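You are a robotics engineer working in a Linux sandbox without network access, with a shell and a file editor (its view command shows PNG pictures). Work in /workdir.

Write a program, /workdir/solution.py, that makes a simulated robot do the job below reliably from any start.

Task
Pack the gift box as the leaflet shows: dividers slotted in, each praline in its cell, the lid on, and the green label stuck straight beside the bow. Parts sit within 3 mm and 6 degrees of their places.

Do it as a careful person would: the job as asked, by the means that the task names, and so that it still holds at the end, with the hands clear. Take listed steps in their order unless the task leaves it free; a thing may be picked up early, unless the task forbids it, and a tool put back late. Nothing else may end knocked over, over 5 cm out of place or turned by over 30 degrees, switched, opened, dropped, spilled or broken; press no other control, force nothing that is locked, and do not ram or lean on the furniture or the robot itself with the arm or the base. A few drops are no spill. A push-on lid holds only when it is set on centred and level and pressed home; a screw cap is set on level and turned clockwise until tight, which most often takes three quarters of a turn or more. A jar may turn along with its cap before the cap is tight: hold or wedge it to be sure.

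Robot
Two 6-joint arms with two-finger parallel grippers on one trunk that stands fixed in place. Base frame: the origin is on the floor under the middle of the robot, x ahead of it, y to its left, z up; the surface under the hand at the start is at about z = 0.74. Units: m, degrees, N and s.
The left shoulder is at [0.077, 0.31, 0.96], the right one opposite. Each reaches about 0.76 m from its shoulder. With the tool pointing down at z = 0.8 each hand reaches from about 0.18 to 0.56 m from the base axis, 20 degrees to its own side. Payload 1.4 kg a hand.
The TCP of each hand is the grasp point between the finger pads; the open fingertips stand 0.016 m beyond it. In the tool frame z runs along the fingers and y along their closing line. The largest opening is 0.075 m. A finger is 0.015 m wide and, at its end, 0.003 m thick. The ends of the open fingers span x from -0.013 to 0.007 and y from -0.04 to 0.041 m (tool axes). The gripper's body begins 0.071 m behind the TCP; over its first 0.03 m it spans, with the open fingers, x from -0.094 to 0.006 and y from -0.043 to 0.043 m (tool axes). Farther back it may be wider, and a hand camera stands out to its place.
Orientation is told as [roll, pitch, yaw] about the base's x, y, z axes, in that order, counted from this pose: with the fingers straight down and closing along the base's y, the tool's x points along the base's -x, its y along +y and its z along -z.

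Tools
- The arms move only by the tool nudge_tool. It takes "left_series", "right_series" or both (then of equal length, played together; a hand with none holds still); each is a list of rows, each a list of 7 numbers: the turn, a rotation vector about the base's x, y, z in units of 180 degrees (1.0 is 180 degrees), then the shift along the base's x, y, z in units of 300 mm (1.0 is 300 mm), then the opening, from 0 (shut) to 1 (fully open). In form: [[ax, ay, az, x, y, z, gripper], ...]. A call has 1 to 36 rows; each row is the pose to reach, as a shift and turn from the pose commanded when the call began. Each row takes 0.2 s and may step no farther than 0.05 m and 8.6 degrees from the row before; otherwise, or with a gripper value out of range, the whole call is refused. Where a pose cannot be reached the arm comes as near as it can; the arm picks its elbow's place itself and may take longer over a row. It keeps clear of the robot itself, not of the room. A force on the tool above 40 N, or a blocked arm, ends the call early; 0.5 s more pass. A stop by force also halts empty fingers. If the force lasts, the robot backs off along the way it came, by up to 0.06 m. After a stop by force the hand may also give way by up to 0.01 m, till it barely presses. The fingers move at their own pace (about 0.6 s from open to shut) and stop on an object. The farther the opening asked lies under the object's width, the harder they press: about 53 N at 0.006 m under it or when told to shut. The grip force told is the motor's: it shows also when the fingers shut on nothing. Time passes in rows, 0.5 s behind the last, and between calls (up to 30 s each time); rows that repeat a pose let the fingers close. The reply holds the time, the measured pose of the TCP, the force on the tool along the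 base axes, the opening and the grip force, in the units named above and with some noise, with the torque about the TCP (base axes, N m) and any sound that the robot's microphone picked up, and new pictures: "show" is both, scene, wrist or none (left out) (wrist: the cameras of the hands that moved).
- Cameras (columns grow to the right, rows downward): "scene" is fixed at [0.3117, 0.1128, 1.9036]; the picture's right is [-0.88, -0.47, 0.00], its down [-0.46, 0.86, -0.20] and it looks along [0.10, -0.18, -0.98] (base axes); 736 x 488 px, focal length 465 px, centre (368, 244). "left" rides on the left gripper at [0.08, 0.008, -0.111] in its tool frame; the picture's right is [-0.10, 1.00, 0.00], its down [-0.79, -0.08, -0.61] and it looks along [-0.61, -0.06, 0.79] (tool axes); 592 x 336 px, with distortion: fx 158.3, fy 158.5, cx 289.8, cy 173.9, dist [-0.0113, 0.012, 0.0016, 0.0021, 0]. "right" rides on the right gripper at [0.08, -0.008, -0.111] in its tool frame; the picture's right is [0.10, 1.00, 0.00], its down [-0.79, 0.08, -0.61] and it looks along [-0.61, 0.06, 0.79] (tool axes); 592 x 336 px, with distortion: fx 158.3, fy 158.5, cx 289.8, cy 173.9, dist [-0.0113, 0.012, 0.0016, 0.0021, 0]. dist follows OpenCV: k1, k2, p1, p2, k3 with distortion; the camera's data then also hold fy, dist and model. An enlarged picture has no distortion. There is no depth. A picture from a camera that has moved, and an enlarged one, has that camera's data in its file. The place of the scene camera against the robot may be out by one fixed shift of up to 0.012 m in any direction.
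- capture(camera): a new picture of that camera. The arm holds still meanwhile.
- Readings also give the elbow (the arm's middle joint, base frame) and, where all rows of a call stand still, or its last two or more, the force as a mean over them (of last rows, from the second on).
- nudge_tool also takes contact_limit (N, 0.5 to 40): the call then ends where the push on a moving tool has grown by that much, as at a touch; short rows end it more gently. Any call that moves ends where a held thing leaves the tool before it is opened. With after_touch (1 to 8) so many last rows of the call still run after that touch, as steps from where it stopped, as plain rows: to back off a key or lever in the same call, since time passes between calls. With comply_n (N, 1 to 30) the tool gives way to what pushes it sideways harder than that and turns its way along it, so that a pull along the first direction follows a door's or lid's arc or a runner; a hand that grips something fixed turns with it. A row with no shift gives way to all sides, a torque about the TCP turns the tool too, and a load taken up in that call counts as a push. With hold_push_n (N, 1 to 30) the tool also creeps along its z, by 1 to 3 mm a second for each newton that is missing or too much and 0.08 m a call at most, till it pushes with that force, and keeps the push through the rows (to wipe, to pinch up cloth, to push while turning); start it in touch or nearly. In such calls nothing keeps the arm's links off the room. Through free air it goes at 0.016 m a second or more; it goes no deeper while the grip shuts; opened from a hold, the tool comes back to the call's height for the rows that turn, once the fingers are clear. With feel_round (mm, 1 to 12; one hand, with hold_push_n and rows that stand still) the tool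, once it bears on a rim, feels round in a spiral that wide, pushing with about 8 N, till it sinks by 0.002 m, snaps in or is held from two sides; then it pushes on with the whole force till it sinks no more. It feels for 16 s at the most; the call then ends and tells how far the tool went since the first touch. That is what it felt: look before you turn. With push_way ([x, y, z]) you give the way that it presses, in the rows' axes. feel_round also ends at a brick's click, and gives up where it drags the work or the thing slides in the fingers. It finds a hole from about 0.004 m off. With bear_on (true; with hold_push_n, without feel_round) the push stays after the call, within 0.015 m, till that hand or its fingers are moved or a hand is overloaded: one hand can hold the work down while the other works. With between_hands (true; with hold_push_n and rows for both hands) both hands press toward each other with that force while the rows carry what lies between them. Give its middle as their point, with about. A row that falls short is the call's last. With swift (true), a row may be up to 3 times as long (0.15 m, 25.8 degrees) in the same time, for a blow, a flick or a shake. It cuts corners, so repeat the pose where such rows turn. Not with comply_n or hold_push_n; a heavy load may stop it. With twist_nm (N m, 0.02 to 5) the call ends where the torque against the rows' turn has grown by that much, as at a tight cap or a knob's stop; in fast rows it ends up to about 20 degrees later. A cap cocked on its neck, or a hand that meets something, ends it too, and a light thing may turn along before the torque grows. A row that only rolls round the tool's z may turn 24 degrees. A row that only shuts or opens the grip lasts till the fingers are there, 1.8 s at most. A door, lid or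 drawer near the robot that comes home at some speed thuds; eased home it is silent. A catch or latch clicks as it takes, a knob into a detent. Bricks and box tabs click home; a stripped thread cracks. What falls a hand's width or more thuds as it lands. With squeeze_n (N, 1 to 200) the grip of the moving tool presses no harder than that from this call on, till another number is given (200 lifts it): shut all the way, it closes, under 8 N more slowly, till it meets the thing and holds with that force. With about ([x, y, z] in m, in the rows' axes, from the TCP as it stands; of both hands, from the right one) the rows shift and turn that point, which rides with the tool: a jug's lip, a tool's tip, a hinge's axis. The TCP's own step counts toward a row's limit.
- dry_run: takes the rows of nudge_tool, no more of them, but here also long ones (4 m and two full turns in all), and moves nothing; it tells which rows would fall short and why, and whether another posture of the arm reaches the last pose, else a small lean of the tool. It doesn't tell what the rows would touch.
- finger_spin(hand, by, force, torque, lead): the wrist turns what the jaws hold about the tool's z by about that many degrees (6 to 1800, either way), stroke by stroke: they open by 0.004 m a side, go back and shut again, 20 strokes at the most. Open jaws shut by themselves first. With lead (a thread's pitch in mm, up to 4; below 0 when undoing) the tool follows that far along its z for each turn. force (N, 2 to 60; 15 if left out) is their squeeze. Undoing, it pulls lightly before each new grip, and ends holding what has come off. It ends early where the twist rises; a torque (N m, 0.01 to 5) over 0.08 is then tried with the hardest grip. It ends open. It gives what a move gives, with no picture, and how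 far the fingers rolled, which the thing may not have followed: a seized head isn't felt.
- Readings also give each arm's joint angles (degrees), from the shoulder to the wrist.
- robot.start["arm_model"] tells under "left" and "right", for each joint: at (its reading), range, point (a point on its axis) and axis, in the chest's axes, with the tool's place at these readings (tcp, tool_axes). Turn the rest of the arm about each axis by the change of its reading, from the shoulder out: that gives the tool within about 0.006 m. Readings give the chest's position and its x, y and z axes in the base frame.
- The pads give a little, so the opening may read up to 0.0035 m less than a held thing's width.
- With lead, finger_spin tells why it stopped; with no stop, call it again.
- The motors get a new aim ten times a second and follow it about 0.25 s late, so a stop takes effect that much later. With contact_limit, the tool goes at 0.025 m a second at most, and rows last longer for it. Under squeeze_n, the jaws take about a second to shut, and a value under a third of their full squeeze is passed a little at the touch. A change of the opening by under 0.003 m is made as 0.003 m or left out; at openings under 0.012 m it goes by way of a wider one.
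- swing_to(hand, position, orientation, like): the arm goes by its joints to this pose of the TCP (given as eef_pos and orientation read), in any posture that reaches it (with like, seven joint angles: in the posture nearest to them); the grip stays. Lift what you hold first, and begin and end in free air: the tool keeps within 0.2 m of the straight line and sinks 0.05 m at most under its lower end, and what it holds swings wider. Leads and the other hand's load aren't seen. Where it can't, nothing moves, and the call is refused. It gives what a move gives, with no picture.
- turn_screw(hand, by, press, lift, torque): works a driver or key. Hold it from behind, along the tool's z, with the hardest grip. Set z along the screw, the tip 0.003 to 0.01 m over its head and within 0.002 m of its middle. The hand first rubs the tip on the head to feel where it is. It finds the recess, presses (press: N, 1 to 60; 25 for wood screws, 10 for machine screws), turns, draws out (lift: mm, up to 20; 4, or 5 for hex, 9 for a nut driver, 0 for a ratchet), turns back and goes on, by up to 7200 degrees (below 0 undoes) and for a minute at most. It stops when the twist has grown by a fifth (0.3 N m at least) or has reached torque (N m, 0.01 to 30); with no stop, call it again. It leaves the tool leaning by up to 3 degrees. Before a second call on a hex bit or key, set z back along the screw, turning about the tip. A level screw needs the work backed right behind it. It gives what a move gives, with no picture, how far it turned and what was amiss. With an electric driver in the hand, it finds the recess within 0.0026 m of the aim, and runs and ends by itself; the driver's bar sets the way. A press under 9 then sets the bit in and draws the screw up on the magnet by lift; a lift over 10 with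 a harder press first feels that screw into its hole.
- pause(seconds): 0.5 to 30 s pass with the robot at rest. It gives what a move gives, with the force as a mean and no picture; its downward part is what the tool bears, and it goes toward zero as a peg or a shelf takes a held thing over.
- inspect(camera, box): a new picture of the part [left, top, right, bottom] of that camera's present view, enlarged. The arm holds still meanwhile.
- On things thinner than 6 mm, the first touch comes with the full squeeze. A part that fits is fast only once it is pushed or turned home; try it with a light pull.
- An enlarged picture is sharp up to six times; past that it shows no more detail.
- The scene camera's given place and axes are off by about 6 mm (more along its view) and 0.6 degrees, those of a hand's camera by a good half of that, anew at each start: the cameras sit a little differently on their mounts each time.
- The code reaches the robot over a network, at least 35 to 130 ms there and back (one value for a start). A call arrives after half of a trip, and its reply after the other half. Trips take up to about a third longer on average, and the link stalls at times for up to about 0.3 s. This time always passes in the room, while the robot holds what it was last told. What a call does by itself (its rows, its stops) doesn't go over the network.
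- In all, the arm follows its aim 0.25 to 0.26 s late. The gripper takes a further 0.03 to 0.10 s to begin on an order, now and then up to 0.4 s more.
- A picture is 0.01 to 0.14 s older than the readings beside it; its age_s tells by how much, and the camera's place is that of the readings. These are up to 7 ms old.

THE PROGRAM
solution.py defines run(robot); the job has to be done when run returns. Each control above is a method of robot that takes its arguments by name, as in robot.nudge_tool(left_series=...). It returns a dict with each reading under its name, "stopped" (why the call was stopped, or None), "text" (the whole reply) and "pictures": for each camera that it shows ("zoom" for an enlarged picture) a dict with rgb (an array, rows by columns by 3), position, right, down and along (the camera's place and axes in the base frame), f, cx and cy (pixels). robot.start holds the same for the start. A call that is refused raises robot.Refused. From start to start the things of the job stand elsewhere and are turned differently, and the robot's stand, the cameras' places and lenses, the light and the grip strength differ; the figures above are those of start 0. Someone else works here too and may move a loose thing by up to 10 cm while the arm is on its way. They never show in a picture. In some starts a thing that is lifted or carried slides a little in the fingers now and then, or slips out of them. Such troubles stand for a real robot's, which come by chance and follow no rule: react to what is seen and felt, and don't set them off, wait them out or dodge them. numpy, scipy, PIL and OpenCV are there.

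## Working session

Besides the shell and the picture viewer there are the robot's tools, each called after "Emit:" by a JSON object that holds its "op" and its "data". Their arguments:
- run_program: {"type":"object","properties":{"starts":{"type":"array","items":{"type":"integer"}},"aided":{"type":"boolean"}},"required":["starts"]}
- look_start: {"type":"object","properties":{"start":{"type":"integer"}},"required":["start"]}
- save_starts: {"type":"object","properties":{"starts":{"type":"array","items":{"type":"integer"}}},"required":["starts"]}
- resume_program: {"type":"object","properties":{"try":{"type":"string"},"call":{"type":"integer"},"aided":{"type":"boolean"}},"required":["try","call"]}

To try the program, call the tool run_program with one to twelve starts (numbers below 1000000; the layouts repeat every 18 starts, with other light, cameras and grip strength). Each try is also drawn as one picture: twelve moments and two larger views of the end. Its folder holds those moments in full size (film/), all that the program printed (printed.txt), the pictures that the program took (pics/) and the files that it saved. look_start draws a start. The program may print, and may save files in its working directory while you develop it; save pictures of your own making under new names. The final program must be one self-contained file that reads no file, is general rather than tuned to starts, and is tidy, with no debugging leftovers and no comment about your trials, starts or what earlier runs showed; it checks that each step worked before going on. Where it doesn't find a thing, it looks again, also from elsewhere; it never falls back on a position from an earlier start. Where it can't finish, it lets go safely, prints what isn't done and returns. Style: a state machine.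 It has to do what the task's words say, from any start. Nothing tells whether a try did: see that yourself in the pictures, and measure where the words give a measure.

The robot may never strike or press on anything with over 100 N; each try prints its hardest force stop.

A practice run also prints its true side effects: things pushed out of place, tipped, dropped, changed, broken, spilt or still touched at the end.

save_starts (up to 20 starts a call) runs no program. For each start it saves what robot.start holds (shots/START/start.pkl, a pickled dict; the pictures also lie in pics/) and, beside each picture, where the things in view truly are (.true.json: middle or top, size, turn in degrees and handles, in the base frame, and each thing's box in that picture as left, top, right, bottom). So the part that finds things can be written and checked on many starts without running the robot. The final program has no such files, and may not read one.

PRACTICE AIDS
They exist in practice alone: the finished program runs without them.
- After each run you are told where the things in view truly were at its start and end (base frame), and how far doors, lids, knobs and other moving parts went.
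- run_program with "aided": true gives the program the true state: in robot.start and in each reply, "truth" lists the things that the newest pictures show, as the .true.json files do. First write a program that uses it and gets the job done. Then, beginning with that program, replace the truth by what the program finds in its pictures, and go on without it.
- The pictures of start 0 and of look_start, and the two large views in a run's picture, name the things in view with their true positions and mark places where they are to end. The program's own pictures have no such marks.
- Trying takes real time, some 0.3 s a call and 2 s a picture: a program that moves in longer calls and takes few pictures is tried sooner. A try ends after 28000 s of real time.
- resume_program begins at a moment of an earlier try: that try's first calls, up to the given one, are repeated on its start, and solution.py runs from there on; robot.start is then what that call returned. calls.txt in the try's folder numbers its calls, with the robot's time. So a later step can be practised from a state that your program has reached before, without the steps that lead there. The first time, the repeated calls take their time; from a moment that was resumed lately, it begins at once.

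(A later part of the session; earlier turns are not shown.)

View /workdir/runs/089_start577/film.png

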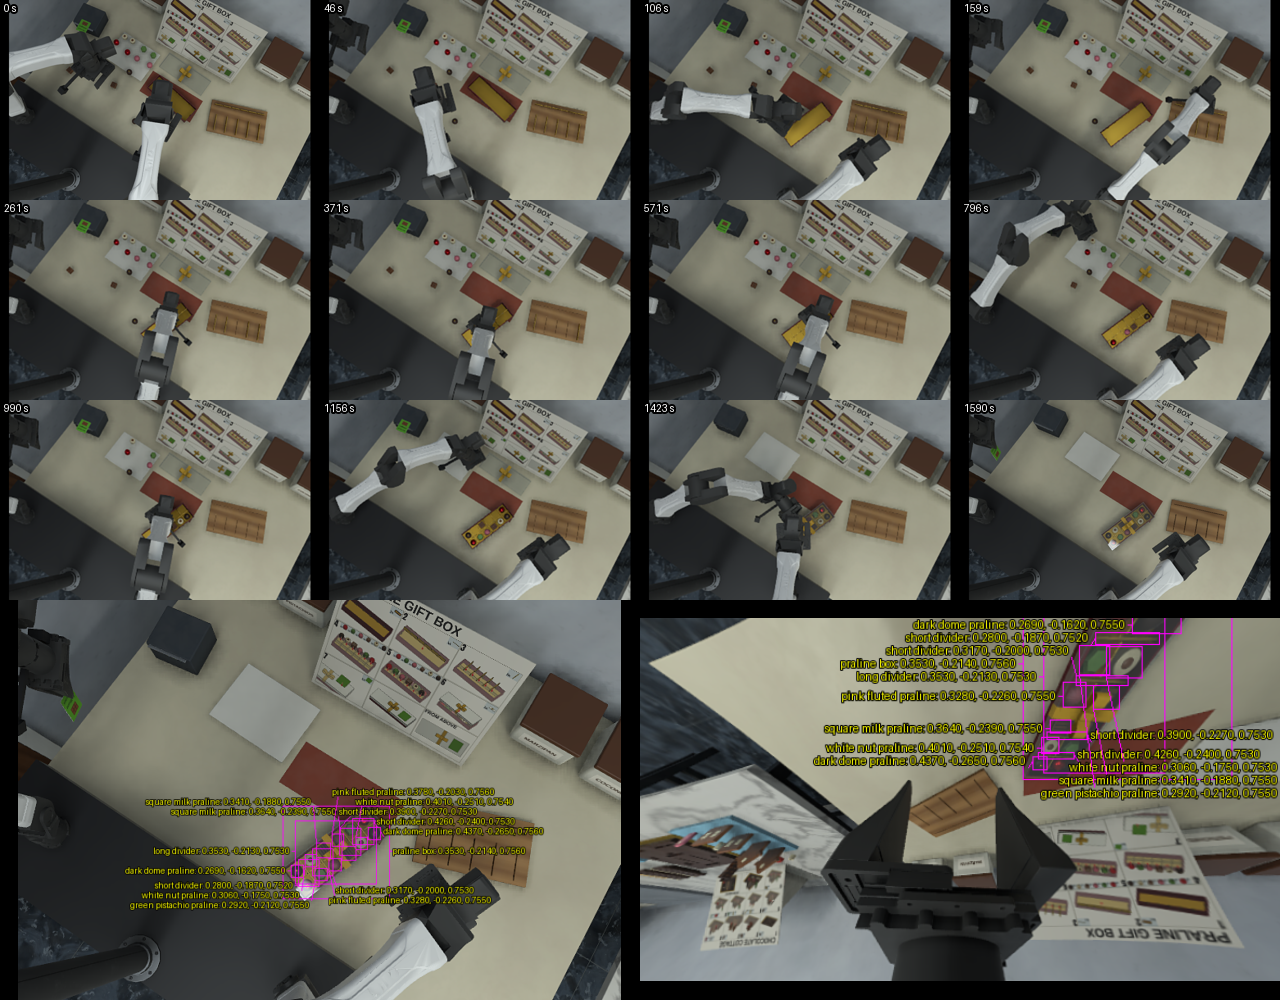

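View /workdir/runs/089_start578/film.png

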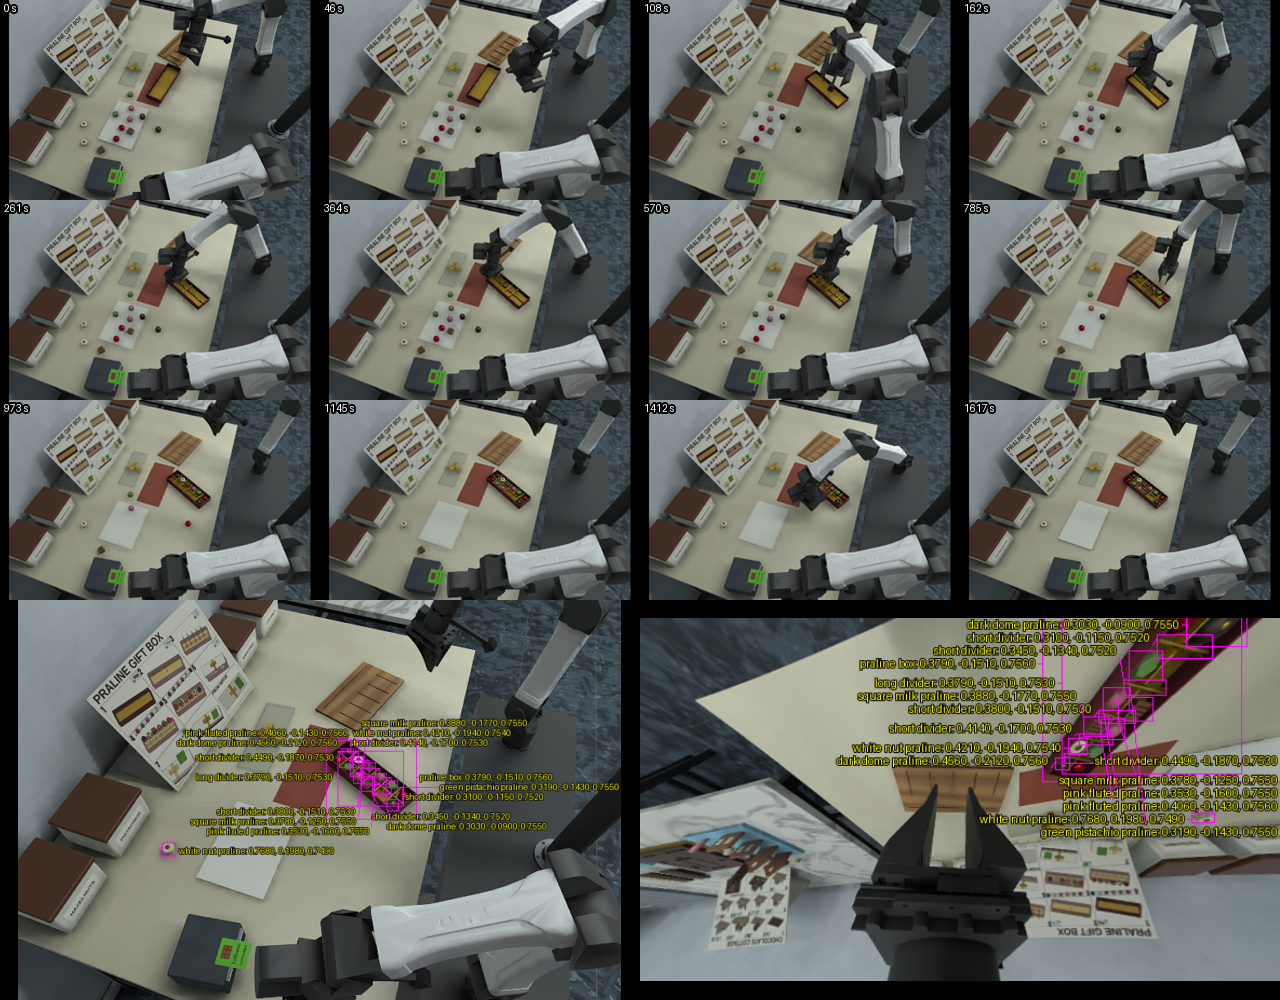

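```bash
cd /workdir && cat build.sh && wc -l src/*.py && grep -n "def \|^class " src/h_job.py src/g_cell.py
```

```text
#!/bin/bash
# build.sh [exp.py ...] = dev build ; build.sh final = clean build
cd /workdir
if [ "$1" = final ]; then cat src/*.py | grep -v '#DEV$' | grep -v '^#MASKS' > solution.py; else cat src/*.py dev/trace.py $@ > solution.py; fi
python3 -m py_compile solution.py && rm -rf __pycache__
   111 src/a_geom.py
   247 src/b_arm.py
   242 src/c_vision.py
   327 src/d_parts.py
    54 src/e_calib.py
   105 src/f_room.py
   250 src/g_cell.py
   963 src/h_job.py
  2299 total
src/h_job.py:19:def pinch(arm, thickness, what, force=200):
src/h_job.py:27:def lookout(arm, praline, grip):
src/h_job.py:32:def seat_of(praline):
src/h_job.py:41:def cell_grips(height):
src/h_job.py:47:def righting(held):
src/h_job.py:59:class Packer(Workplace):
src/h_job.py:62:    def __init__(self, robot):
src/h_job.py:69:    def undone(self):
src/h_job.py:76:    def start(self):
src/h_job.py:82:    def choose(self):
src/h_job.py:108:    def recover(self):
src/h_job.py:122:    def note_loss(self):
src/h_job.py:131:    def look_again(self):
src/h_job.py:137:    def finish(self):
src/h_job.py:147:    def free_spot(self, load):
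src/h_job.py:157:    def calibrate_right(self):
src/h_job.py:161:    def calibrate_left(self):
src/h_job.py:165:    def survey_near(self):
src/h_job.py:172:    def survey_far(self):
src/h_job.py:179:    def box_astray(self):
src/h_job.py:186:    def take_box(self):
src/h_job.py:207:    def set_box(self):
src/h_job.py:221:    def divider_grip(self, divider, rack):
src/h_job.py:231:    def take_divider(self):
src/h_job.py:252:    def slide_rack(self, goal):
src/h_job.py:269:    def pull_rack(self):
src/h_job.py:279:        def cost(goal):
src/h_job.py:292:    def show_divider(self):
src/h_job.py:310:    def insert_divider(self):
src/h_job.py:317:        def tool(push, depth, rise=0, side=0):
src/h_job.py:323:        def standing():
src/h_job.py:363:    def press_divider(self):
src/h_job.py:378:    def cell_cost(self, tool):
src/h_job.py:382:    def open_cells(self):
src/h_job.py:387:    def access(self, arm, praline, grip, opening, solids):
src/h_job.py:396:    def fetch_grip(self, arm, praline):
src/h_job.py:407:    def raking_grip(self, arm, praline):
src/h_job.py:426:    def packing_grip(self, arm, praline):
src/h_job.py:438:    def take_praline(self):
src/h_job.py:461:    def grasp(self, arm, praline, grip, place=None):
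src/h_job.py:468:    def close_in(self, arm, praline, plan, opening):
src/h_job.py:487:    def rake_praline(self, arm, praline):
src/h_job.py:501:    def look_down(self, frame, height):
src/h_job.py:511:    def look_at(self, kind, place):
src/h_job.py:523:    def search_box(self, kinds):
src/h_job.py:548:    def search_praline(self):
src/h_job.py:550:        def count():
src/h_job.py:564:    def lift_stray(self, stray):
src/h_job.py:588:    def stage_praline(self):
src/h_job.py:597:        def land(tool):
src/h_job.py:602:        def cost(tool):
src/h_job.py:619:    def place_praline(self):
src/h_job.py:624:        def tool(height, inward=0.0):
src/h_job.py:650:    def check_praline(self, learn=0.0):
src/h_job.py:671:    def pinch_in_cell(self, off):
src/h_job.py:697:    def centre_praline(self, off):
src/h_job.py:709:    def lift_praline(self, off):
src/h_job.py:720:    def take_lid(self):
src/h_job.py:734:    def set_lid(self):
src/h_job.py:740:        def tool(draw, depth, rises=(0, 0)):
src/h_job.py:767:    def check_lid(self):
src/h_job.py:783:    def take_label(self):
src/h_job.py:791:        def cost(pitch, yaw, place):
src/h_job.py:822:    def label_frame(self, place, height, back):
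src/h_job.py:827:    def label_tool(self, height, back=0.0):
src/h_job.py:830:    def watch_label(self):
src/h_job.py:834:    def measure_package(self):
src/h_job.py:846:    def aim_label(self):
src/h_job.py:867:    def lay_label(self):
src/h_job.py:885:    def leave_label(self):
src/h_job.py:900:    def dab(self, spot):
src/h_job.py:918:    def press_label(self):
src/h_job.py:927:    def check_label(self):
src/h_job.py:943:def run(robot):
src/g_cell.py:18:def grounded(frame):
src/g_cell.py:23:def resting_pose(arm):
src/g_cell.py:28:class Load:
src/g_cell.py:36:    def __post_init__(self):
src/g_cell.py:41:    def present(self):
src/g_cell.py:45:    def pose(self):
src/g_cell.py:48:    def tool(self, frame):
src/g_cell.py:52:class Workplace:
src/g_cell.py:55:    def __init__(self, robot):
src/g_cell.py:62:    def solids(self, *without):
src/g_cell.py:64:        def whole(shape, frame):
src/g_cell.py:82:    def cost(self, arm, tool, opening, solids, wanted=0.012):
src/g_cell.py:86:    def travel(self, arm, target, lowest=0.81, alone=True):
src/g_cell.py:106:    def park(self, arm):
src/g_cell.py:111:    def viewpoint(self, arm, point, distance, tilt=0, turn=0):
src/g_cell.py:117:    def overview(self, arm, point, distance=0.24):
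src/g_cell.py:122:    def arm_for(self, point):
src/g_cell.py:125:    def recognise(self, view, shape, area, yaw=0):
src/g_cell.py:133:    def find(self, shape):
src/g_cell.py:144:    def measure(self, arm, shape, view=None):
src/g_cell.py:161:    def hover(self, arm, shape, target):
src/g_cell.py:169:    def approach(self, arm, shape, grip, opening):
src/g_cell.py:179:    def let_go(self, arm, opening, rise=0.04):
src/g_cell.py:189:    def note_pralines(self, view, area=PRALINE_AREA):
src/g_cell.py:191:        def shown(point):
src/g_cell.py:206:    def measure_praline(self, arm, praline):
src/g_cell.py:223:    def calibrate(self, arm):
```

```bash
cd /workdir && sed -n 1,146p src/h_job.py
```

```text
# ---------------------------------------------------------------------------- the job

WORK_POSE = (0.355, -0.16, 150)
SHOW_POINT, STAGE = (0.37, -0.15, 0.855), (0.31, 0.03)
WALL_OPENING, PLATE_OPENING, GUIDE_OPENING, PRALINE_OPENING, CELL_OPENING = 0.016, 0.02, 0.008, 0.044, 0.028
DIVIDER_GRIP, CELL_GRIP, PRALINE_SQUEEZE = 0.0085, 0.012, 3
LABEL_OPENING, DAB_OPENING, LABEL_SLOPE, GENTLE_SQUEEZE = 0.03, 0.022, 25, 6
# The fingers draw the label back by this much as they leave it.
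LABEL_CREEP = 0.0009
# The height of the label's far edge if it did not bend, how far short of its place, and the error to stop at.
LABEL_STEPS = ((-0.002, 0.001, 0), (-0.006, 0.0012, 0), (-0.009, 0.0008, 0.0007),
               (-0.009, 0, 0.0007), (-0.009, 0, 0.001), (-0.009, 0, 0.0015), (-0.009, 0, 0.002))
EASY_REACH = 0.66
ATTEMPTS = 10


def pinch(arm, thickness, what, force=200):
    """Shuts the fingers on a thing. The pads give, so the opening reads less than its thickness."""
    width = arm.close(force)
    LOG("pinch", width)  #DEV
    if not max(0.25 * thickness, thickness - 0.013) < width < 1.02 * thickness + 0.001:
        raise Setback("the fingers missed the " + what)


def lookout(arm, praline, grip):
    """The pose above a grip from which a praline is measured. The camera must not see it too flat."""
    return raised(grounded(praline.pose) @ grip, max(0.03, 0.09 - (grip @ arm.mount)[2, 3]))


def seat_of(praline):
    """The cell in which a praline in the box's frame stands upright, if there is one."""
    for cell in CELLS:
        off = praline.pose[:3, 3] - cell.pose[:3, 3]
        if np.abs(off[:2]).max() < 0.007 and off[2] < 0.008 and tilt_of(praline.lean) < 25:
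            return cell
    return None


def cell_grips(height):
    """The grips that fit into a cell, each with its cost."""
    return [(abs(tilt - 15) / 20, round_grip(direction, tilt, height))
            for direction, tilt in product((-90, 90), (5, 10, 15, 20, 25))]


def righting(held):
    """How to set down a praline that is held like this: (cost, the hand's tilt).

    One that cannot be brought near enough to upright is first laid on its side.
    """
    tilts = np.arange(-35, 51)
    uprights = -held[::2, 2] @ [np.sin(np.radians(tilts)), np.cos(np.radians(tilts))]
    leans = np.degrees(np.arccos(np.clip(uprights, -1, 1)))
    costs = np.where(leans < STEADY_LEAN, leans / 20, 3 + np.abs(leans - 90) / 20) + np.abs(tilts - 15) / 400
    return costs.min() + 2 * abs(held[1, 2]), tilts[costs.argmin()]


class Packer(Workplace):
    """The states of the job. Each does one step, checks it and returns the next state."""

    def __init__(self, robot):
        super().__init__(robot)
        self.box_place = self.rack_home = self.label_place = self.lost = None
        self.rack_pulled = self.closed = self.label_laid = self.labelled = False
        self.unchecked, self.attempt, self.failed, self.tries = [], [], [], Counter()
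        self.drift = np.zeros(2)

    def undone(self):
        """The steps of the leaflet that are still to do."""
        steps = [("slot in a divider", divider in self.slotted) for divider in DIVIDERS]
        steps += [("pack a %s praline" % cell.kind.name, cell in self.packed) for cell in CELLS]
        steps += [("put the lid on", self.closed), ("stick the label on", self.labelled)]
        return [step for step, done in steps if not done]

    def start(self):
        for arm in (self.left, self.right):
            arm.swing(resting_pose(arm))
        self.parked = {"left", "right"}
        return self.choose

    def choose(self):
        """Goes on with what a hand holds, or else with the first thing that is not done."""
        self.attempt = []
        if self.missing and not (self.load and self.load.thing is self.missing):
            return self.look_again
        if self.load:
            if isinstance(self.load.thing, Praline):
                return self.stage_praline if self.load.goal is None else self.place_praline
            return {BOX: self.set_box, LID: self.set_lid, **dict.fromkeys(DIVIDERS, self.show_divider),
                    LABEL: self.leave_label if self.label_laid else self.aim_label}[self.load.thing]
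        for wanted, state in ((not self.right.calibrated, self.calibrate_right),
                              (LID not in self.known and not self.closed, self.survey_near),
                              (self.unchecked, self.check_praline),
                              (self.lost, self.search_praline),
                              (PACKAGE in self.known and not self.closed, self.check_lid),
                              (self.box_astray(), self.take_box),
                              (not self.left.calibrated, self.calibrate_left),
                              (len(self.slotted) < len(DIVIDERS), self.take_divider),
                              (LABEL not in self.known and not self.closed, self.survey_far),
                              (len(self.packed) < len(CELLS), self.take_praline),
                              (not self.closed, self.take_lid),
                              (not self.labelled, self.press_label if self.label_laid else self.take_label)):
            if wanted:
                return state
        return self.finish

    def recover(self):
        """Lifts the hands off the work after a setback, but for one that would tear at the lid by the label."""
        self.failed += self.attempt
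        for arm in (self.right, self.left):
            if arm.name not in self.parked and not (self.label_laid and self.load and self.load.arm is arm):
                arm.send([arm.command] * 4)
                if self.load and self.load.arm is arm and not self.load.present:
                    self.note_loss()
                if arm.grip == 0 and not (self.load and self.load.arm is arm):
                    arm.open_to(arm.opening + 0.004)
                arm.line(raised(arm.pose, np.clip(0.83 - arm.pose[2, 3], 0.005, 0.05)), step=0.006, free=False)
            arm.anchor()
        return self.choose

    def note_loss(self):
        """Notes where to look for what has slipped out of the fingers. It may have moved packed pralines."""
        thing, frame, self.load = self.load.thing, self.load.pose, None
        if thing in (BOX, LID):
            self.unchecked += self.packed
            self.known[thing], self.missing = at((*frame[:2, 3], TABLE), level(frame)), thing
        elif isinstance(thing, Praline):
            self.lost = thing, frame[:3, 3]

    def look_again(self):
        """Searches for a thing that a close look has missed. If it has not moved, that look was too strict."""
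        shape, last = self.missing, self.known[self.missing]
        self.misread[shape] += gap(self.find(shape), last)[0] < 0.012
        return self.choose

    def finish(self):
        """Sets down what a hand still holds, clears the hands away and tells what is not done."""
        if self.load:
            load, spot = self.load, self.free_spot(self.load)
            self.travel(load.arm, load.tool(raised(spot, 0.02)))
            load.arm.line(load.tool(spot), step=0.004, free=False)
            self.let_go(load.arm, load.width + 0.012)
        for arm in (self.right, self.left):
            self.park(arm)
```

```bash
cd /workdir && sed -n 617,963p src/h_job.py
```

```text
        return self.choose

    def place_praline(self):
        """Looks at the box and at the praline in the fingers, and sets the praline into its cell."""
        load, arm, kind = self.load, self.right, self.load.thing.kind
        cell = self.open_cells()[kind]

        def tool(height, inward=0.0):
            """The praline this high over its cell's floor, and this far toward the long divider."""
            aim = -self.drift - (0, kind.drift + np.sign(cell.pose[1, 3]) * inward)
            return load.tool(self.known[BOX] @ shift(*aim, height) @ load.goal)
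        self.hover(arm, BOX, lambda: tool(BOX_HEIGHT + 0.004, 0.002))
        frame = load.pose @ inv(load.goal) @ cell.pose
        view = arm.look(apply(frame, cuboid(*Praline.size)), 0.02)
        spread = (0.0005, 0.004, 0.0007, 3, 0.3, 2 if kind.flats else 0.1)
        fit = max((kind.fit(view, frame, spread, on_gold=gold) for gold in (False, True)), key=lambda fit: fit.share)
        LOG("in hand %.2f" % fit.share, V(inv(frame) @ fit.pose))  #DEV
        if fit.share > 0.55:
            # Small readings are half noise.
            slip = apply(inv(frame), fit.pose[:3, 3])
            load.held = inv(arm.pose) @ at(apply(frame, slip - np.clip(slip / 2, -0.0008, 0.0008)), load.pose)
        arm.settle(tool(BOX_HEIGHT + 0.001, 0.002), 0.001, 0.002, 5)
        # The joints' play keeps the praline a little on the side that it came from.
        arm.line(tool(0.023, 0.002), tool(0.019, -0.0005), tool(0.0045, -0.0005), step=0.003)
        arm.settle(tool(0.0035, -0.0005), 0.0006, 0.0015)
        LOG("release", V(inv(self.known[BOX] @ cell.pose) @ load.pose), TRUE(self, cell))  #DEV
        if gap(arm.pose, tool(0.0035))[0] > 0.004:
            raise Setback("the %s praline does not go into its cell" % kind.name)
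        # A wider opening would wedge the fingers in the cell.
        self.let_go(arm, CELL_OPENING)
        self.unchecked.append(cell)
        return partial(self.check_praline, learn=0.3)

    def check_praline(self, learn=0.0):
        """Looks straight down into a cell. What a praline just set in is off by corrects the aim for the next."""
        cell = self.unchecked[0]
        praline = self.look_at(cell.kind, cell.pose)
        self.packed = [other for other in self.packed if other is not cell]
        if not (praline and seat_of(praline)):
            self.lost = self.unchecked.pop(0), apply(self.known[BOX], cell.pose[:3, 3])
            if praline:
                return partial(self.lift_stray, praline)
            raise Setback("the %s praline is not in its cell" % cell.kind.name)
        off = inv(cell.pose) @ praline.pose
        turn = wrap(yaw_of(off), cell.kind.period) if cell.kind.period else 0
        LOG("check", cell.kind.name, V(off), TRUE(self, cell))  #DEV
        self.drift += learn * np.clip(off[:2, 3], -0.002, 0.002)
        if cell not in CELLS or abs(turn) > 40:
            return partial(self.lift_praline, off)
        if norm(off[:2, 3]) > min(0.0017 + 0.0003 * self.tries[cell], 0.0027) or abs(turn) > 4:
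            return partial(self.centre_praline, off)
        self.packed.append(self.unchecked.pop(0))
        return self.choose

    def pinch_in_cell(self, off):
        """Takes the praline that is being checked by its top. Returns the tool's pose in its frame."""
        arm, cell = self.right, self.unchecked[0]
        turn = wrap(yaw_of(off), cell.kind.flats) if cell.kind.flats else 0
        # The end walls are higher than the dividers and leave the fingers less room.
        end = np.trunc(cell.pose[0, 3] / (2 * PITCH))
        aside = np.clip(0.6 * off[0, 3] - 0.0007 * end, -0.001, 0.001)
        # If a fingertip lands on a divider, the hand tries again a little to either side.
        for step in np.copysign(0.001, aside) * np.array([0, -1, 1]):
            frame = cell.pose @ pose((aside + step, off[1, 3], 0), UP * turn)
            grip = cheapest(cell_grips(CELL_GRIP + 0.0015), lambda grip: self.cell_cost(self.known[BOX] @ frame @ grip),
                            "reach into a cell")
            # The fingers get to an exact opening only from a much wider one.
            arm.open_to(CELL_OPENING + 2 * LEAST_OPENING)
            self.approach(arm, BOX, frame @ grip, CELL_OPENING - 0.003 * abs(end) - abs(step) / 2)
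            LOG("cell height", (arm.pose - self.known[BOX] @ frame @ grip)[2, 3] * 1e3, step, arm.opening)  #DEV
            if (arm.pose - self.known[BOX] @ frame @ grip)[2, 3] < 0.002:
                break
            arm.line(raised(arm.pose, 0.025), step=0.008)
        else:
            raise Setback("the fingers do not get into the cell")
        pinch(arm, Praline.size[0], "praline", PRALINE_SQUEEZE)
        reached = inv(self.known[BOX] @ frame) @ arm.pose
        LOG("in cell", V(reached @ inv(grip)))  #DEV
        return at((grip[0, 3], *reached[1:3, 3]), grip)

    def centre_praline(self, off):
        """Moves a praline that sits badly to the middle of its cell."""
        cell = self.unchecked[0]
        self.tries[cell] += 1
        if self.tries[cell] > 4:
            self.tries[cell] = 3
            raise Setback("the %s praline does not stay in the middle of its cell" % cell.kind.name)
        grip, aim = self.pinch_in_cell(off), shift(*-(self.drift + (0, cell.kind.drift)) / 2, 0.0005)
        self.right.settle(self.known[BOX] @ aim @ cell.pose @ grip, 0.0005, 0.0012)
        self.let_go(self.right, self.right.opening + 0.004)
        return self.check_praline

    def lift_praline(self, off):
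        """Takes a praline out of a cell in which it does not belong as it is."""
        arm, grip = self.right, self.pinch_in_cell(off)
        kind = self.unchecked.pop(0).kind
        turn = yaw_of(off) - wrap(yaw_of(off), kind.flats) if kind.flats else 0
        self.load = Load(arm, Praline(kind, arm.pose @ inv(grip)), inv(grip) @ rot_z(turn))
        arm.line(raised(arm.pose, 0.03), step=0.005, free=False)
        return self.choose

    # ------------------------------------------------------------------------ lid

    def take_lid(self):
        """Takes the lid by the ends of its bow, in a way that also suits the box."""
        arm, lid, solids = self.right, self.find(LID), self.solids(LID)
        grips = [(tilt / 40, round_grip(direction, tilt, LID_HEIGHT + 0.002), rot_z(flip) @ LID_SEAT)
                 for direction, tilt, flip in product((-90, 90), range(9, 56, 3), (0, 180))]
        grip, seat = cheapest(grips, lambda grip, seat: self.cost(arm, lid @ grip, FULL_OPENING, solids)
                              + arm.model.strain(self.known[BOX] @ seat @ grip), "take the lid")
        LOG("lid grip", V(grip))  #DEV
        self.approach(arm, LID, grip, FULL_OPENING)
        pinch(arm, BOW, "bow", 25)
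        self.load = Load(arm, LID, inv(arm.pose) @ self.known[LID], seat)
        arm.line(raised(arm.pose, 0.02), step=0.004, free=False)
        return self.set_lid

    def set_lid(self):
        """Hooks a far corner of the lid over the box, draws the box into line with it and lowers the rest."""
        arm, load = self.right, self.load
        ways = -np.sign(apply(inv(load.held), arm.mount[:3, 3])[1]) * np.ones(2)
        corner = np.r_[ways * (np.array(LID.size[:2]) / 2 - LID_WALL), 0]

        def tool(draw, depth, rises=(0, 0)):
            """Millimetres: how far the corner is drawn in and lies under the rim, and the other corners over it."""
            place = np.r_[ways * (np.array(BOX.size[:2]) / 2 - draw / 1e3), BOX_HEIGHT - LID_SEAT[2, 3] - depth / 1e3]
            slopes = np.degrees(np.array(rises) / 2e3 / corner[:2])
            return load.tool(self.known[BOX] @ load.goal @ pose(place, (-slopes[1], slopes[0], 0)) @ pose(-corner))
        self.hover(arm, BOX, lambda: tool(-5, -70, (12, 12)))
        view = arm.look(apply(load.pose, LID.corners), 0.015)
        fit = track(view, lid_edges, load.pose, (0.002, 0.006, 0.006, 6, 1, 1))
        LOG("lid in hand %.2f" % fit.share, V(inv(load.pose) @ fit.pose))  #DEV
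        if fit.share < LID.share:
            raise Setback("the lid is not seen clearly in the fingers")
        load.held = inv(arm.pose) @ fit.pose
        arm.line(tool(-5, -6, (12, 12)), step=0.01)
        arm.settle(tool(-5, -4, (12, 12)), 0.001, tries=3)
        arm.line(tool(-5, 8, (12, 12)), tool(2, 8, (12, 12)), step=0.002, free=False)
        arm.line(tool(3, 7, (0, 12)), tool(4, 6), step=0.001, free=False)
        arm.line(tool(3.5, 13), tool(3.5, 21), step=0.002, free=False)
        seated = load.pose
        height = (inv(self.known[BOX] @ load.goal) @ seated)[2, 3]
        LOG("lid rel", V(inv(self.known[BOX] @ load.goal) @ seated), arm.readings["right_ft_force"])  #DEV
        if height > 0.0035:
            raise Setback("the lid stands %.0f mm high" % (height * 1e3))
        arm.line(load.tool(seated), free=False)
        self.known[LID], self.known[PACKAGE] = seated, seated @ inv(load.goal)
        self.let_go(arm, FULL_OPENING, 0.06)
        return self.check_lid

    def check_lid(self):
        """The ribbon must lie where a lid that is right down on the box has it."""
        view = self.right.look(apply(self.known[PACKAGE], PACKAGE.corners))
        self.measure(self.right, PACKAGE, view)
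        seat = self.known[PACKAGE] @ LID_SEAT
        fit = track(view, ribbon_edges, seat, (0.003, 0.002, 0.004, 2, 0.5, 0.5))
        LOG("ribbon %.2f" % fit.share, V(inv(seat) @ fit.pose))  #DEV
        if fit.share < 0.4 or gap(seat, fit.pose)[0] > 0.004:
            self.known[BOX] = self.known.pop(PACKAGE)
            raise Setback("the lid does not sit right")
        del self.known[BOX], self.known[LID]
        self.closed = True
        return self.choose

    # ------------------------------------------------------------------------ label

    def take_label(self):
        """Pinches the end that sticks out of the dispenser and peels the label off upward."""
        arm = self.left
        self.travel(arm, self.viewpoint(arm, self.find(LABEL)[:3, 3], 0.07, 20))
        self.measure(arm, LABEL)
        label = self.known[LABEL] = level(self.known[LABEL])
        solids = self.solids(LABEL)

        def cost(pitch, yaw, place):
            taking = [label @ label_grip(pitch, yaw) @ shift(z=-back) for back in (0, 0.027)]
            laying = [self.label_frame(place, 0, back) @ label_grip(0, yaw) for back in (0, 0.03)]
            return (sum(self.cost(arm, tool, LABEL_OPENING, solids, 0.02) for tool in taking)
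                    + sum(map(arm.model.strain, laying)))
        pitch, yaw, self.label_place = cheapest(
            [(((pitch - 8) / 18) ** 4 + (yaw / 8) ** 2, pitch, yaw, rot_z(flip) @ LABEL_PLACE)
             for pitch, yaw, flip in product(range(8, 49, 2), range(-10, 11, 5), (0, 180))], cost, "reach the label")
        grip, arm.grip = label_grip(pitch, yaw), LABEL_OPENING / FULL_OPENING
        self.travel(arm, label @ grip @ shift(z=-0.027), 0.84)
        view = arm.look(apply(label, LABEL.corners), 0.025)
        fit = track(view, label_edges, label, [0.004] * 3 + [0.7] * 3, (20, 10, 4, 2))
        LOG("label %.2f" % fit.share, V(inv(label) @ fit.pose), pitch, yaw)  #DEV
        if fit.share < 0.3:
            raise Setback("the label is not where it was")
        target = at(fit.pose[:3, 3], label) @ grip
        arm.line(target @ shift(z=-0.018), target, step=0.005)
        arm.settle(target, 0.001, 0.001, 6)
        if gap(arm.pose, target)[0] > 0.003:
            raise Setback("the fingers do not get to the label")
        # The label is too thin to be felt: it counts as held until a camera tells otherwise.
        self.load = Load(arm, LABEL, inv(label_grip(0, yaw)), width=0)
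        if arm.close(GENTLE_SQUEEZE) > 0.002:
            # The label is wedged askew between the fingers, and a hard squeeze would shoot it out.
            LOG("wedged", arm.opening)  #DEV
            arm.line(raised(arm.pose, 0.004), step=0.002, free=False)
        arm.close()
        LOG("pinched", arm.opening, arm.readings["left_ft_force"])  #DEV
        arm.line(raised(arm.pose, 0.03), raised(arm.pose, 0.05), step=0.003, free=False)
        return self.aim_label

    def label_frame(self, place, height, back):
        """The label sloping down to its far edge, which is this high over its place and this far short of it."""
        far = self.known[PACKAGE] @ place @ LABEL_FRONT
        return far @ shift(-back, 0, height) @ rot_y(LABEL_SLOPE) @ inv(LABEL_FRONT)

    def label_tool(self, height, back=0.0):
        return self.load.tool(self.label_frame(self.label_place, height, back))

    def watch_label(self):
        point, self.right.grip = apply(self.known[PACKAGE] @ self.label_place, (0.015, 0, 0)), 1.0
        self.travel(self.right, self.viewpoint(self.right, point, 0.1, 15, 10), 0.87, alone=False)

    def measure_package(self):
        """Measures the closed box, and by the ribbon how the lid lies within its play. Returns the picture."""
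        view = self.right.look(apply(self.known[PACKAGE], PACKAGE.corners))
        self.measure(self.right, PACKAGE, view)
        seat = self.known[PACKAGE] @ LID_SEAT
        fit = track(view, ribbon_edges, seat, (0.001, 0.0007, 0.0002, 0.1, 0.1, 0.1), (6, 3, 2))
        LOG("ribbon %.2f" % fit.share, V(inv(seat) @ fit.pose))  #DEV
        if fit.share < 0.4:
            raise Setback("the lid does not sit right")
        self.known[PACKAGE] = fit.pose @ inv(LID_SEAT)
        return view

    def aim_label(self):
        """Steered by the right camera, brings the label's far edge just above its place."""
        arm, eye, load = self.left, self.right, self.load
        self.travel(arm, self.label_tool(0.03), 0.87)
        self.watch_label()
        for height in (0.01, 0.003, 0.003, 0.003, 0.003, 0.003):
            self.measure_package()
            fit = track(eye.look(apply(load.pose, LABEL.corners), 0.02), label_edges, load.pose,
                        [0.01] * 3 + [3] * 3, (60, 30, 12, 6, 3, 2))
            LOG("label in hand %.2f" % fit.share, V(inv(load.pose) @ fit.pose))  #DEV
            if fit.share < LABEL.share:
                self.load = load if fit.share > 0.1 else None
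                raise Setback("the label is not seen clearly in the fingers")
            load.held = inv(arm.pose) @ fit.pose
            off = inv(self.known[PACKAGE] @ self.label_place @ LABEL_FRONT) @ load.pose @ LABEL_FRONT
            LOG("off", V(off))  #DEV
            if norm(off[:2, 3]) < 0.0012 and off[2, 3] < 0.005:
                return self.lay_label
            arm.settle(self.label_tool(height), 0.0005, 0.001)
        raise Setback("the label does not come over its place")

    def lay_label(self):
        """Lowers the label step by step. Its far edge slides ahead as it bends, and is steered onto its place."""
        arm, load = self.left, self.load
        for height, back, tolerance in LABEL_STEPS:
            arm.ease(self.label_tool(height, back), (load.held @ LABEL_FRONT)[:3, 3])
            view = self.measure_package()
            far = self.known[PACKAGE] @ self.label_place @ LABEL_FRONT
            fit = track(view, label_front_edges, far @ rot_y(12), (0.003, 0.003, 0.0002, 0.5, 10, 2), (20, 12, 6, 3, 2))
            off, supposed = (inv(far) @ fit.pose)[:2, 3] - (LABEL_CREEP, 0), (inv(far) @ load.pose @ LABEL_FRONT)[:2, 3]
            LOG("far edge %.2f" % fit.share, V(inv(far) @ fit.pose), supposed * 1e3)  #DEV
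            if fit.share < 0.5:
                raise Setback("the label's edge is not seen clearly")
            if norm(off) < tolerance:
                break
            load.held = inv(arm.pose) @ far @ shift(*(off - supposed)) @ inv(far) @ load.pose
            self.label_laid = True
        return self.leave_label

    def leave_label(self):
        """The label's glue holds on to the lower finger, so the other hand keeps the label down as it leaves."""
        arm, tip = self.left, (0, 0, FINGERTIP)
        self.dab(0.023)
        if arm.grip == 0:
            arm.creep(self.label_tool(-0.011, 0.0015), 0.002, SMOOTH_JOINTS, tip)
        LOG("tip", apply(inv(self.known[PACKAGE] @ self.label_place) @ arm.pose, tip) * 1e3)  #DEV
        arm.grip = 0.012 / FULL_OPENING
        arm.creep(self.label_tool(-0.011, 0.028), 0.002, SMOOTH_JOINTS, tip)
        LOG("tip", apply(inv(self.known[PACKAGE] @ self.label_place) @ arm.pose, tip) * 1e3, self.right.readings["right_ft_force"])  #DEV
        away, self.load = self.label_tool(0.02, 0.045), None
        arm.line(raised(arm.pose, 0.01), away, step=0.008)
        self.right.line(raised(self.right.pose, 0.03), step=0.008)
        return self.press_label

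    def dab(self, spot):
        """Presses the right fingertips on the label at this place along it."""
        arm, place = self.right, self.known[PACKAGE] @ self.label_place
        grip = cheapest([(0, plate_grip(0, 0, 25, turn)) for turn in (0, 180)],
                        lambda grip: arm.model.strain(place @ grip), "press the label")
        tool, depth = place @ shift(spot) @ grip @ shift(-0.006, 0, -0.001), 0.006
        arm.grip = DAB_OPENING / FULL_OPENING
        arm.line(raised(arm.pose, 0.008), raised(tool, 0.006), step=0.008)
        arm.settle(raised(tool, 0.004), 0.001, 0.002, 2)
        while depth < 0.018:
            arm.line(raised(tool, -depth), step=0.003, free=False)
            reached = tool[2, 3] - arm.pose[2, 3]
            LOG("dab", V(inv(tool) @ arm.pose), reached, arm.readings["right_ft_force"])  #DEV
            if depth - reached > 0.005:
                return
            depth = reached + 0.0065
        raise Setback("the fingers do not meet the label")

    def press_label(self):
        self.park(self.left)
        self.watch_label()
        self.measure_package()
        for spot in (0.008, -0.008, -0.023):
            self.dab(spot)
        self.right.line(raised(self.right.pose, 0.03), step=0.008)
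        return self.check_label

    def check_label(self):
        self.watch_label()
        view = self.measure_package()
        place = self.known[PACKAGE] @ self.label_place
        fit = track(view, label_edges, place, (0.005, 0.005, 0.002, 0.5, 0.5, 5), (30, 12, 6, 3, 2))
        LOG("final %.2f" % fit.share, V(inv(place) @ fit.pose))  #DEV
        FINAL(self)  #DEV
        distance, angle = gap(place, fit.pose)
        if fit.share < LABEL.share:
            raise Setback("the label is not seen on the lid")
        if distance > 0.003 or angle > 6:
            print("The label is stuck %.1f mm and %.0f degrees off its place." % (distance * 1e3, angle))
        self.labelled = True
        return self.choose


def run(robot):
    robot = WATCH(robot)  #DEV
    job = Packer(robot)
    state, setbacks = job.start, Counter()
    job, state = RESUME(robot, job, state)  #DEV
    while state:
        CHECKPOINT(robot, job, state)  #DEV
        try:
            state = state()
        except (Setback, robot.Refused, np.linalg.LinAlgError) as trouble:
            LOG("SETBACK", trouble)  #DEV
            stage = len(job.undone())
            setbacks[stage] += 1
            if setbacks[stage] == ATTEMPTS:
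                print("Giving up:", trouble)
            if setbacks[stage] < ATTEMPTS:
                state = job.recover
            else:
                state = job.finish if setbacks[stage] < ATTEMPTS + 2 else None
    undone = [step if count == 1 else "%s (%d times)" % (step, count) for step, count in Counter(job.undone()).items()]
    print("Not done: " + ", ".join(undone) if undone else "The gift box is packed.")
```

```bash
cd /workdir && cat dev/off.py | head -60; cat tmp/show.py | head -40; tail -n 30 runs/089_start577/calls.txt | cut -c1-220; ls runs/089_start577/pics | tail -n 30
```

```text
# offline helper: exec(open('dev/off.py').read()); job = ck('074_start530', 217)
exec(open('/workdir/solution.py').read())
DEV['robot'] = None
def LOG(*a): print(*a)
def TRACE(*a): pass
def ck(run, n):
    fixed = FIXED()
    class U(pickle.Unpickler):
        def persistent_load(self, k): return fixed[k]
    return U(open('/workdir/runs/%s/ck%03d.pkl' % (run, n), 'rb')).load()[0]
import sys, pickle, glob, numpy as np, cv2
o = dict(cols=3, scale=.85, gain=1.0); ims = []
for a in sys.argv[1:]:
    if '=' in a: k, v = a.split('='); o[k] = float(v); continue
    run, ks = a.split(':')
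    for k in ks.split(','):
        d = '/workdir/runs/' + run
        if k[0] == 's': im = cv2.imread('%s/s%03d.png' % (d, int(k[1:])))
        else: im = pickle.load(open('%s/v%03d.pkl' % (d, int(k)), 'rb'))['pic']['rgb'][:, :, ::-1]
        im = cv2.resize((im * o['gain']).clip(0, 255).astype(np.uint8), (int(592 * o['scale']), int(336 * o['scale'])), interpolation=cv2.INTER_AREA)
        cv2.putText(im, run[-3:] + ':' + k, (4, 16), 0, .55, (0, 255, 255), 2); ims.append(im)
c = int(o['cols']); ims += [ims[0] * 0] * (-len(ims) % c)
cv2.imwrite('/workdir/tmp/a.png', np.vstack([np.hstack(ims[i:i + c]) for i in range(0, len(ims), c)]))
762 1530.5 s nudge_tool
763 1532.6 s nudge_tool
764 1536.2 s nudge_tool
765 1536.2 s inspect
766 1537.8 s nudge_tool
767 1539.2 s nudge_tool
768 1539.9 s swing_to
769 1541.3 s nudge_tool
770 1542.7 s nudge_tool
771 1543.4 s swing_to
772 1547.1 s nudge_tool
773 1549.2 s nudge_tool
774 1553.0 s nudge_tool
775 1553.1 s inspect
776 1554.7 s nudge_tool
777 1556.1 s nudge_tool
778 1556.8 s swing_to
779 1558.2 s nudge_tool
780 1559.5 s nudge_tool
781 1560.3 s swing_to
782 1563.9 s nudge_tool
783 1566.0 s nudge_tool
784 1569.6 s nudge_tool
785 1569.6 s inspect
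786 1573.4 s nudge_tool
787 1577.2 s nudge_tool
788 1579.6 s nudge_tool
789 1580.9 s nudge_tool
790 1583.3 s nudge_tool
791 1589.9 s nudge_tool
734_zoom.json
734_zoom.png
736_zoom.json
736_zoom.png
738_zoom.json
738_zoom.png
747_zoom.json
747_zoom.png
748_zoom.json
748_zoom.png
753_zoom.json
753_zoom.png
764_zoom.json
764_zoom.png
774_zoom.json
774_zoom.png
784_zoom.json
784_zoom.png
794_zoom.json
794_zoom.png
805_zoom.json
805_zoom.png
815_zoom.json
815_zoom.png
825_zoom.json
825_zoom.png
835_zoom.json
835_zoom.png
845_zoom.json
845_zoom.png
```

```bash
cd /workdir && cat > tmp/pics.py <<'E'
import sys, glob, cv2, numpy as np, os
run = sys.argv[1]; a, b = int(sys.argv[2]), int(sys.argv[3]); step = int(sys.argv[4]) if len(sys.argv) > 4 else 1
fs = sorted(glob.glob('/workdir/runs/%s/pics/*.png' % run), key=lambda f: int(os.path.basename(f).split('_')[0]))
fs = fs[a:b or None:step]
ims = []
for f in fs:
    im = cv2.resize(cv2.imread(f), (444, 252), interpolation=cv2.INTER_AREA)
    cv2.putText(im, os.path.basename(f)[:-4], (4, 16), 0, .55, (0, 255, 255), 2); ims.append(im)
c = 4; ims += [ims[0] * 0] * (-len(ims) % c)
cv2.imwrite('/workdir/tmp/%s.png' % (sys.argv[5] if len(sys.argv) > 5 else 'a'), np.vstack([np.hstack(ims[i:i + c]) for i in range(0, len(ims), c)]))
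E
python3 tmp/pics.py 089_start577 -24 0 1 a; python3 tmp/pics.py 089_start578 -48 0 2 b
```

```text
(no output)
```

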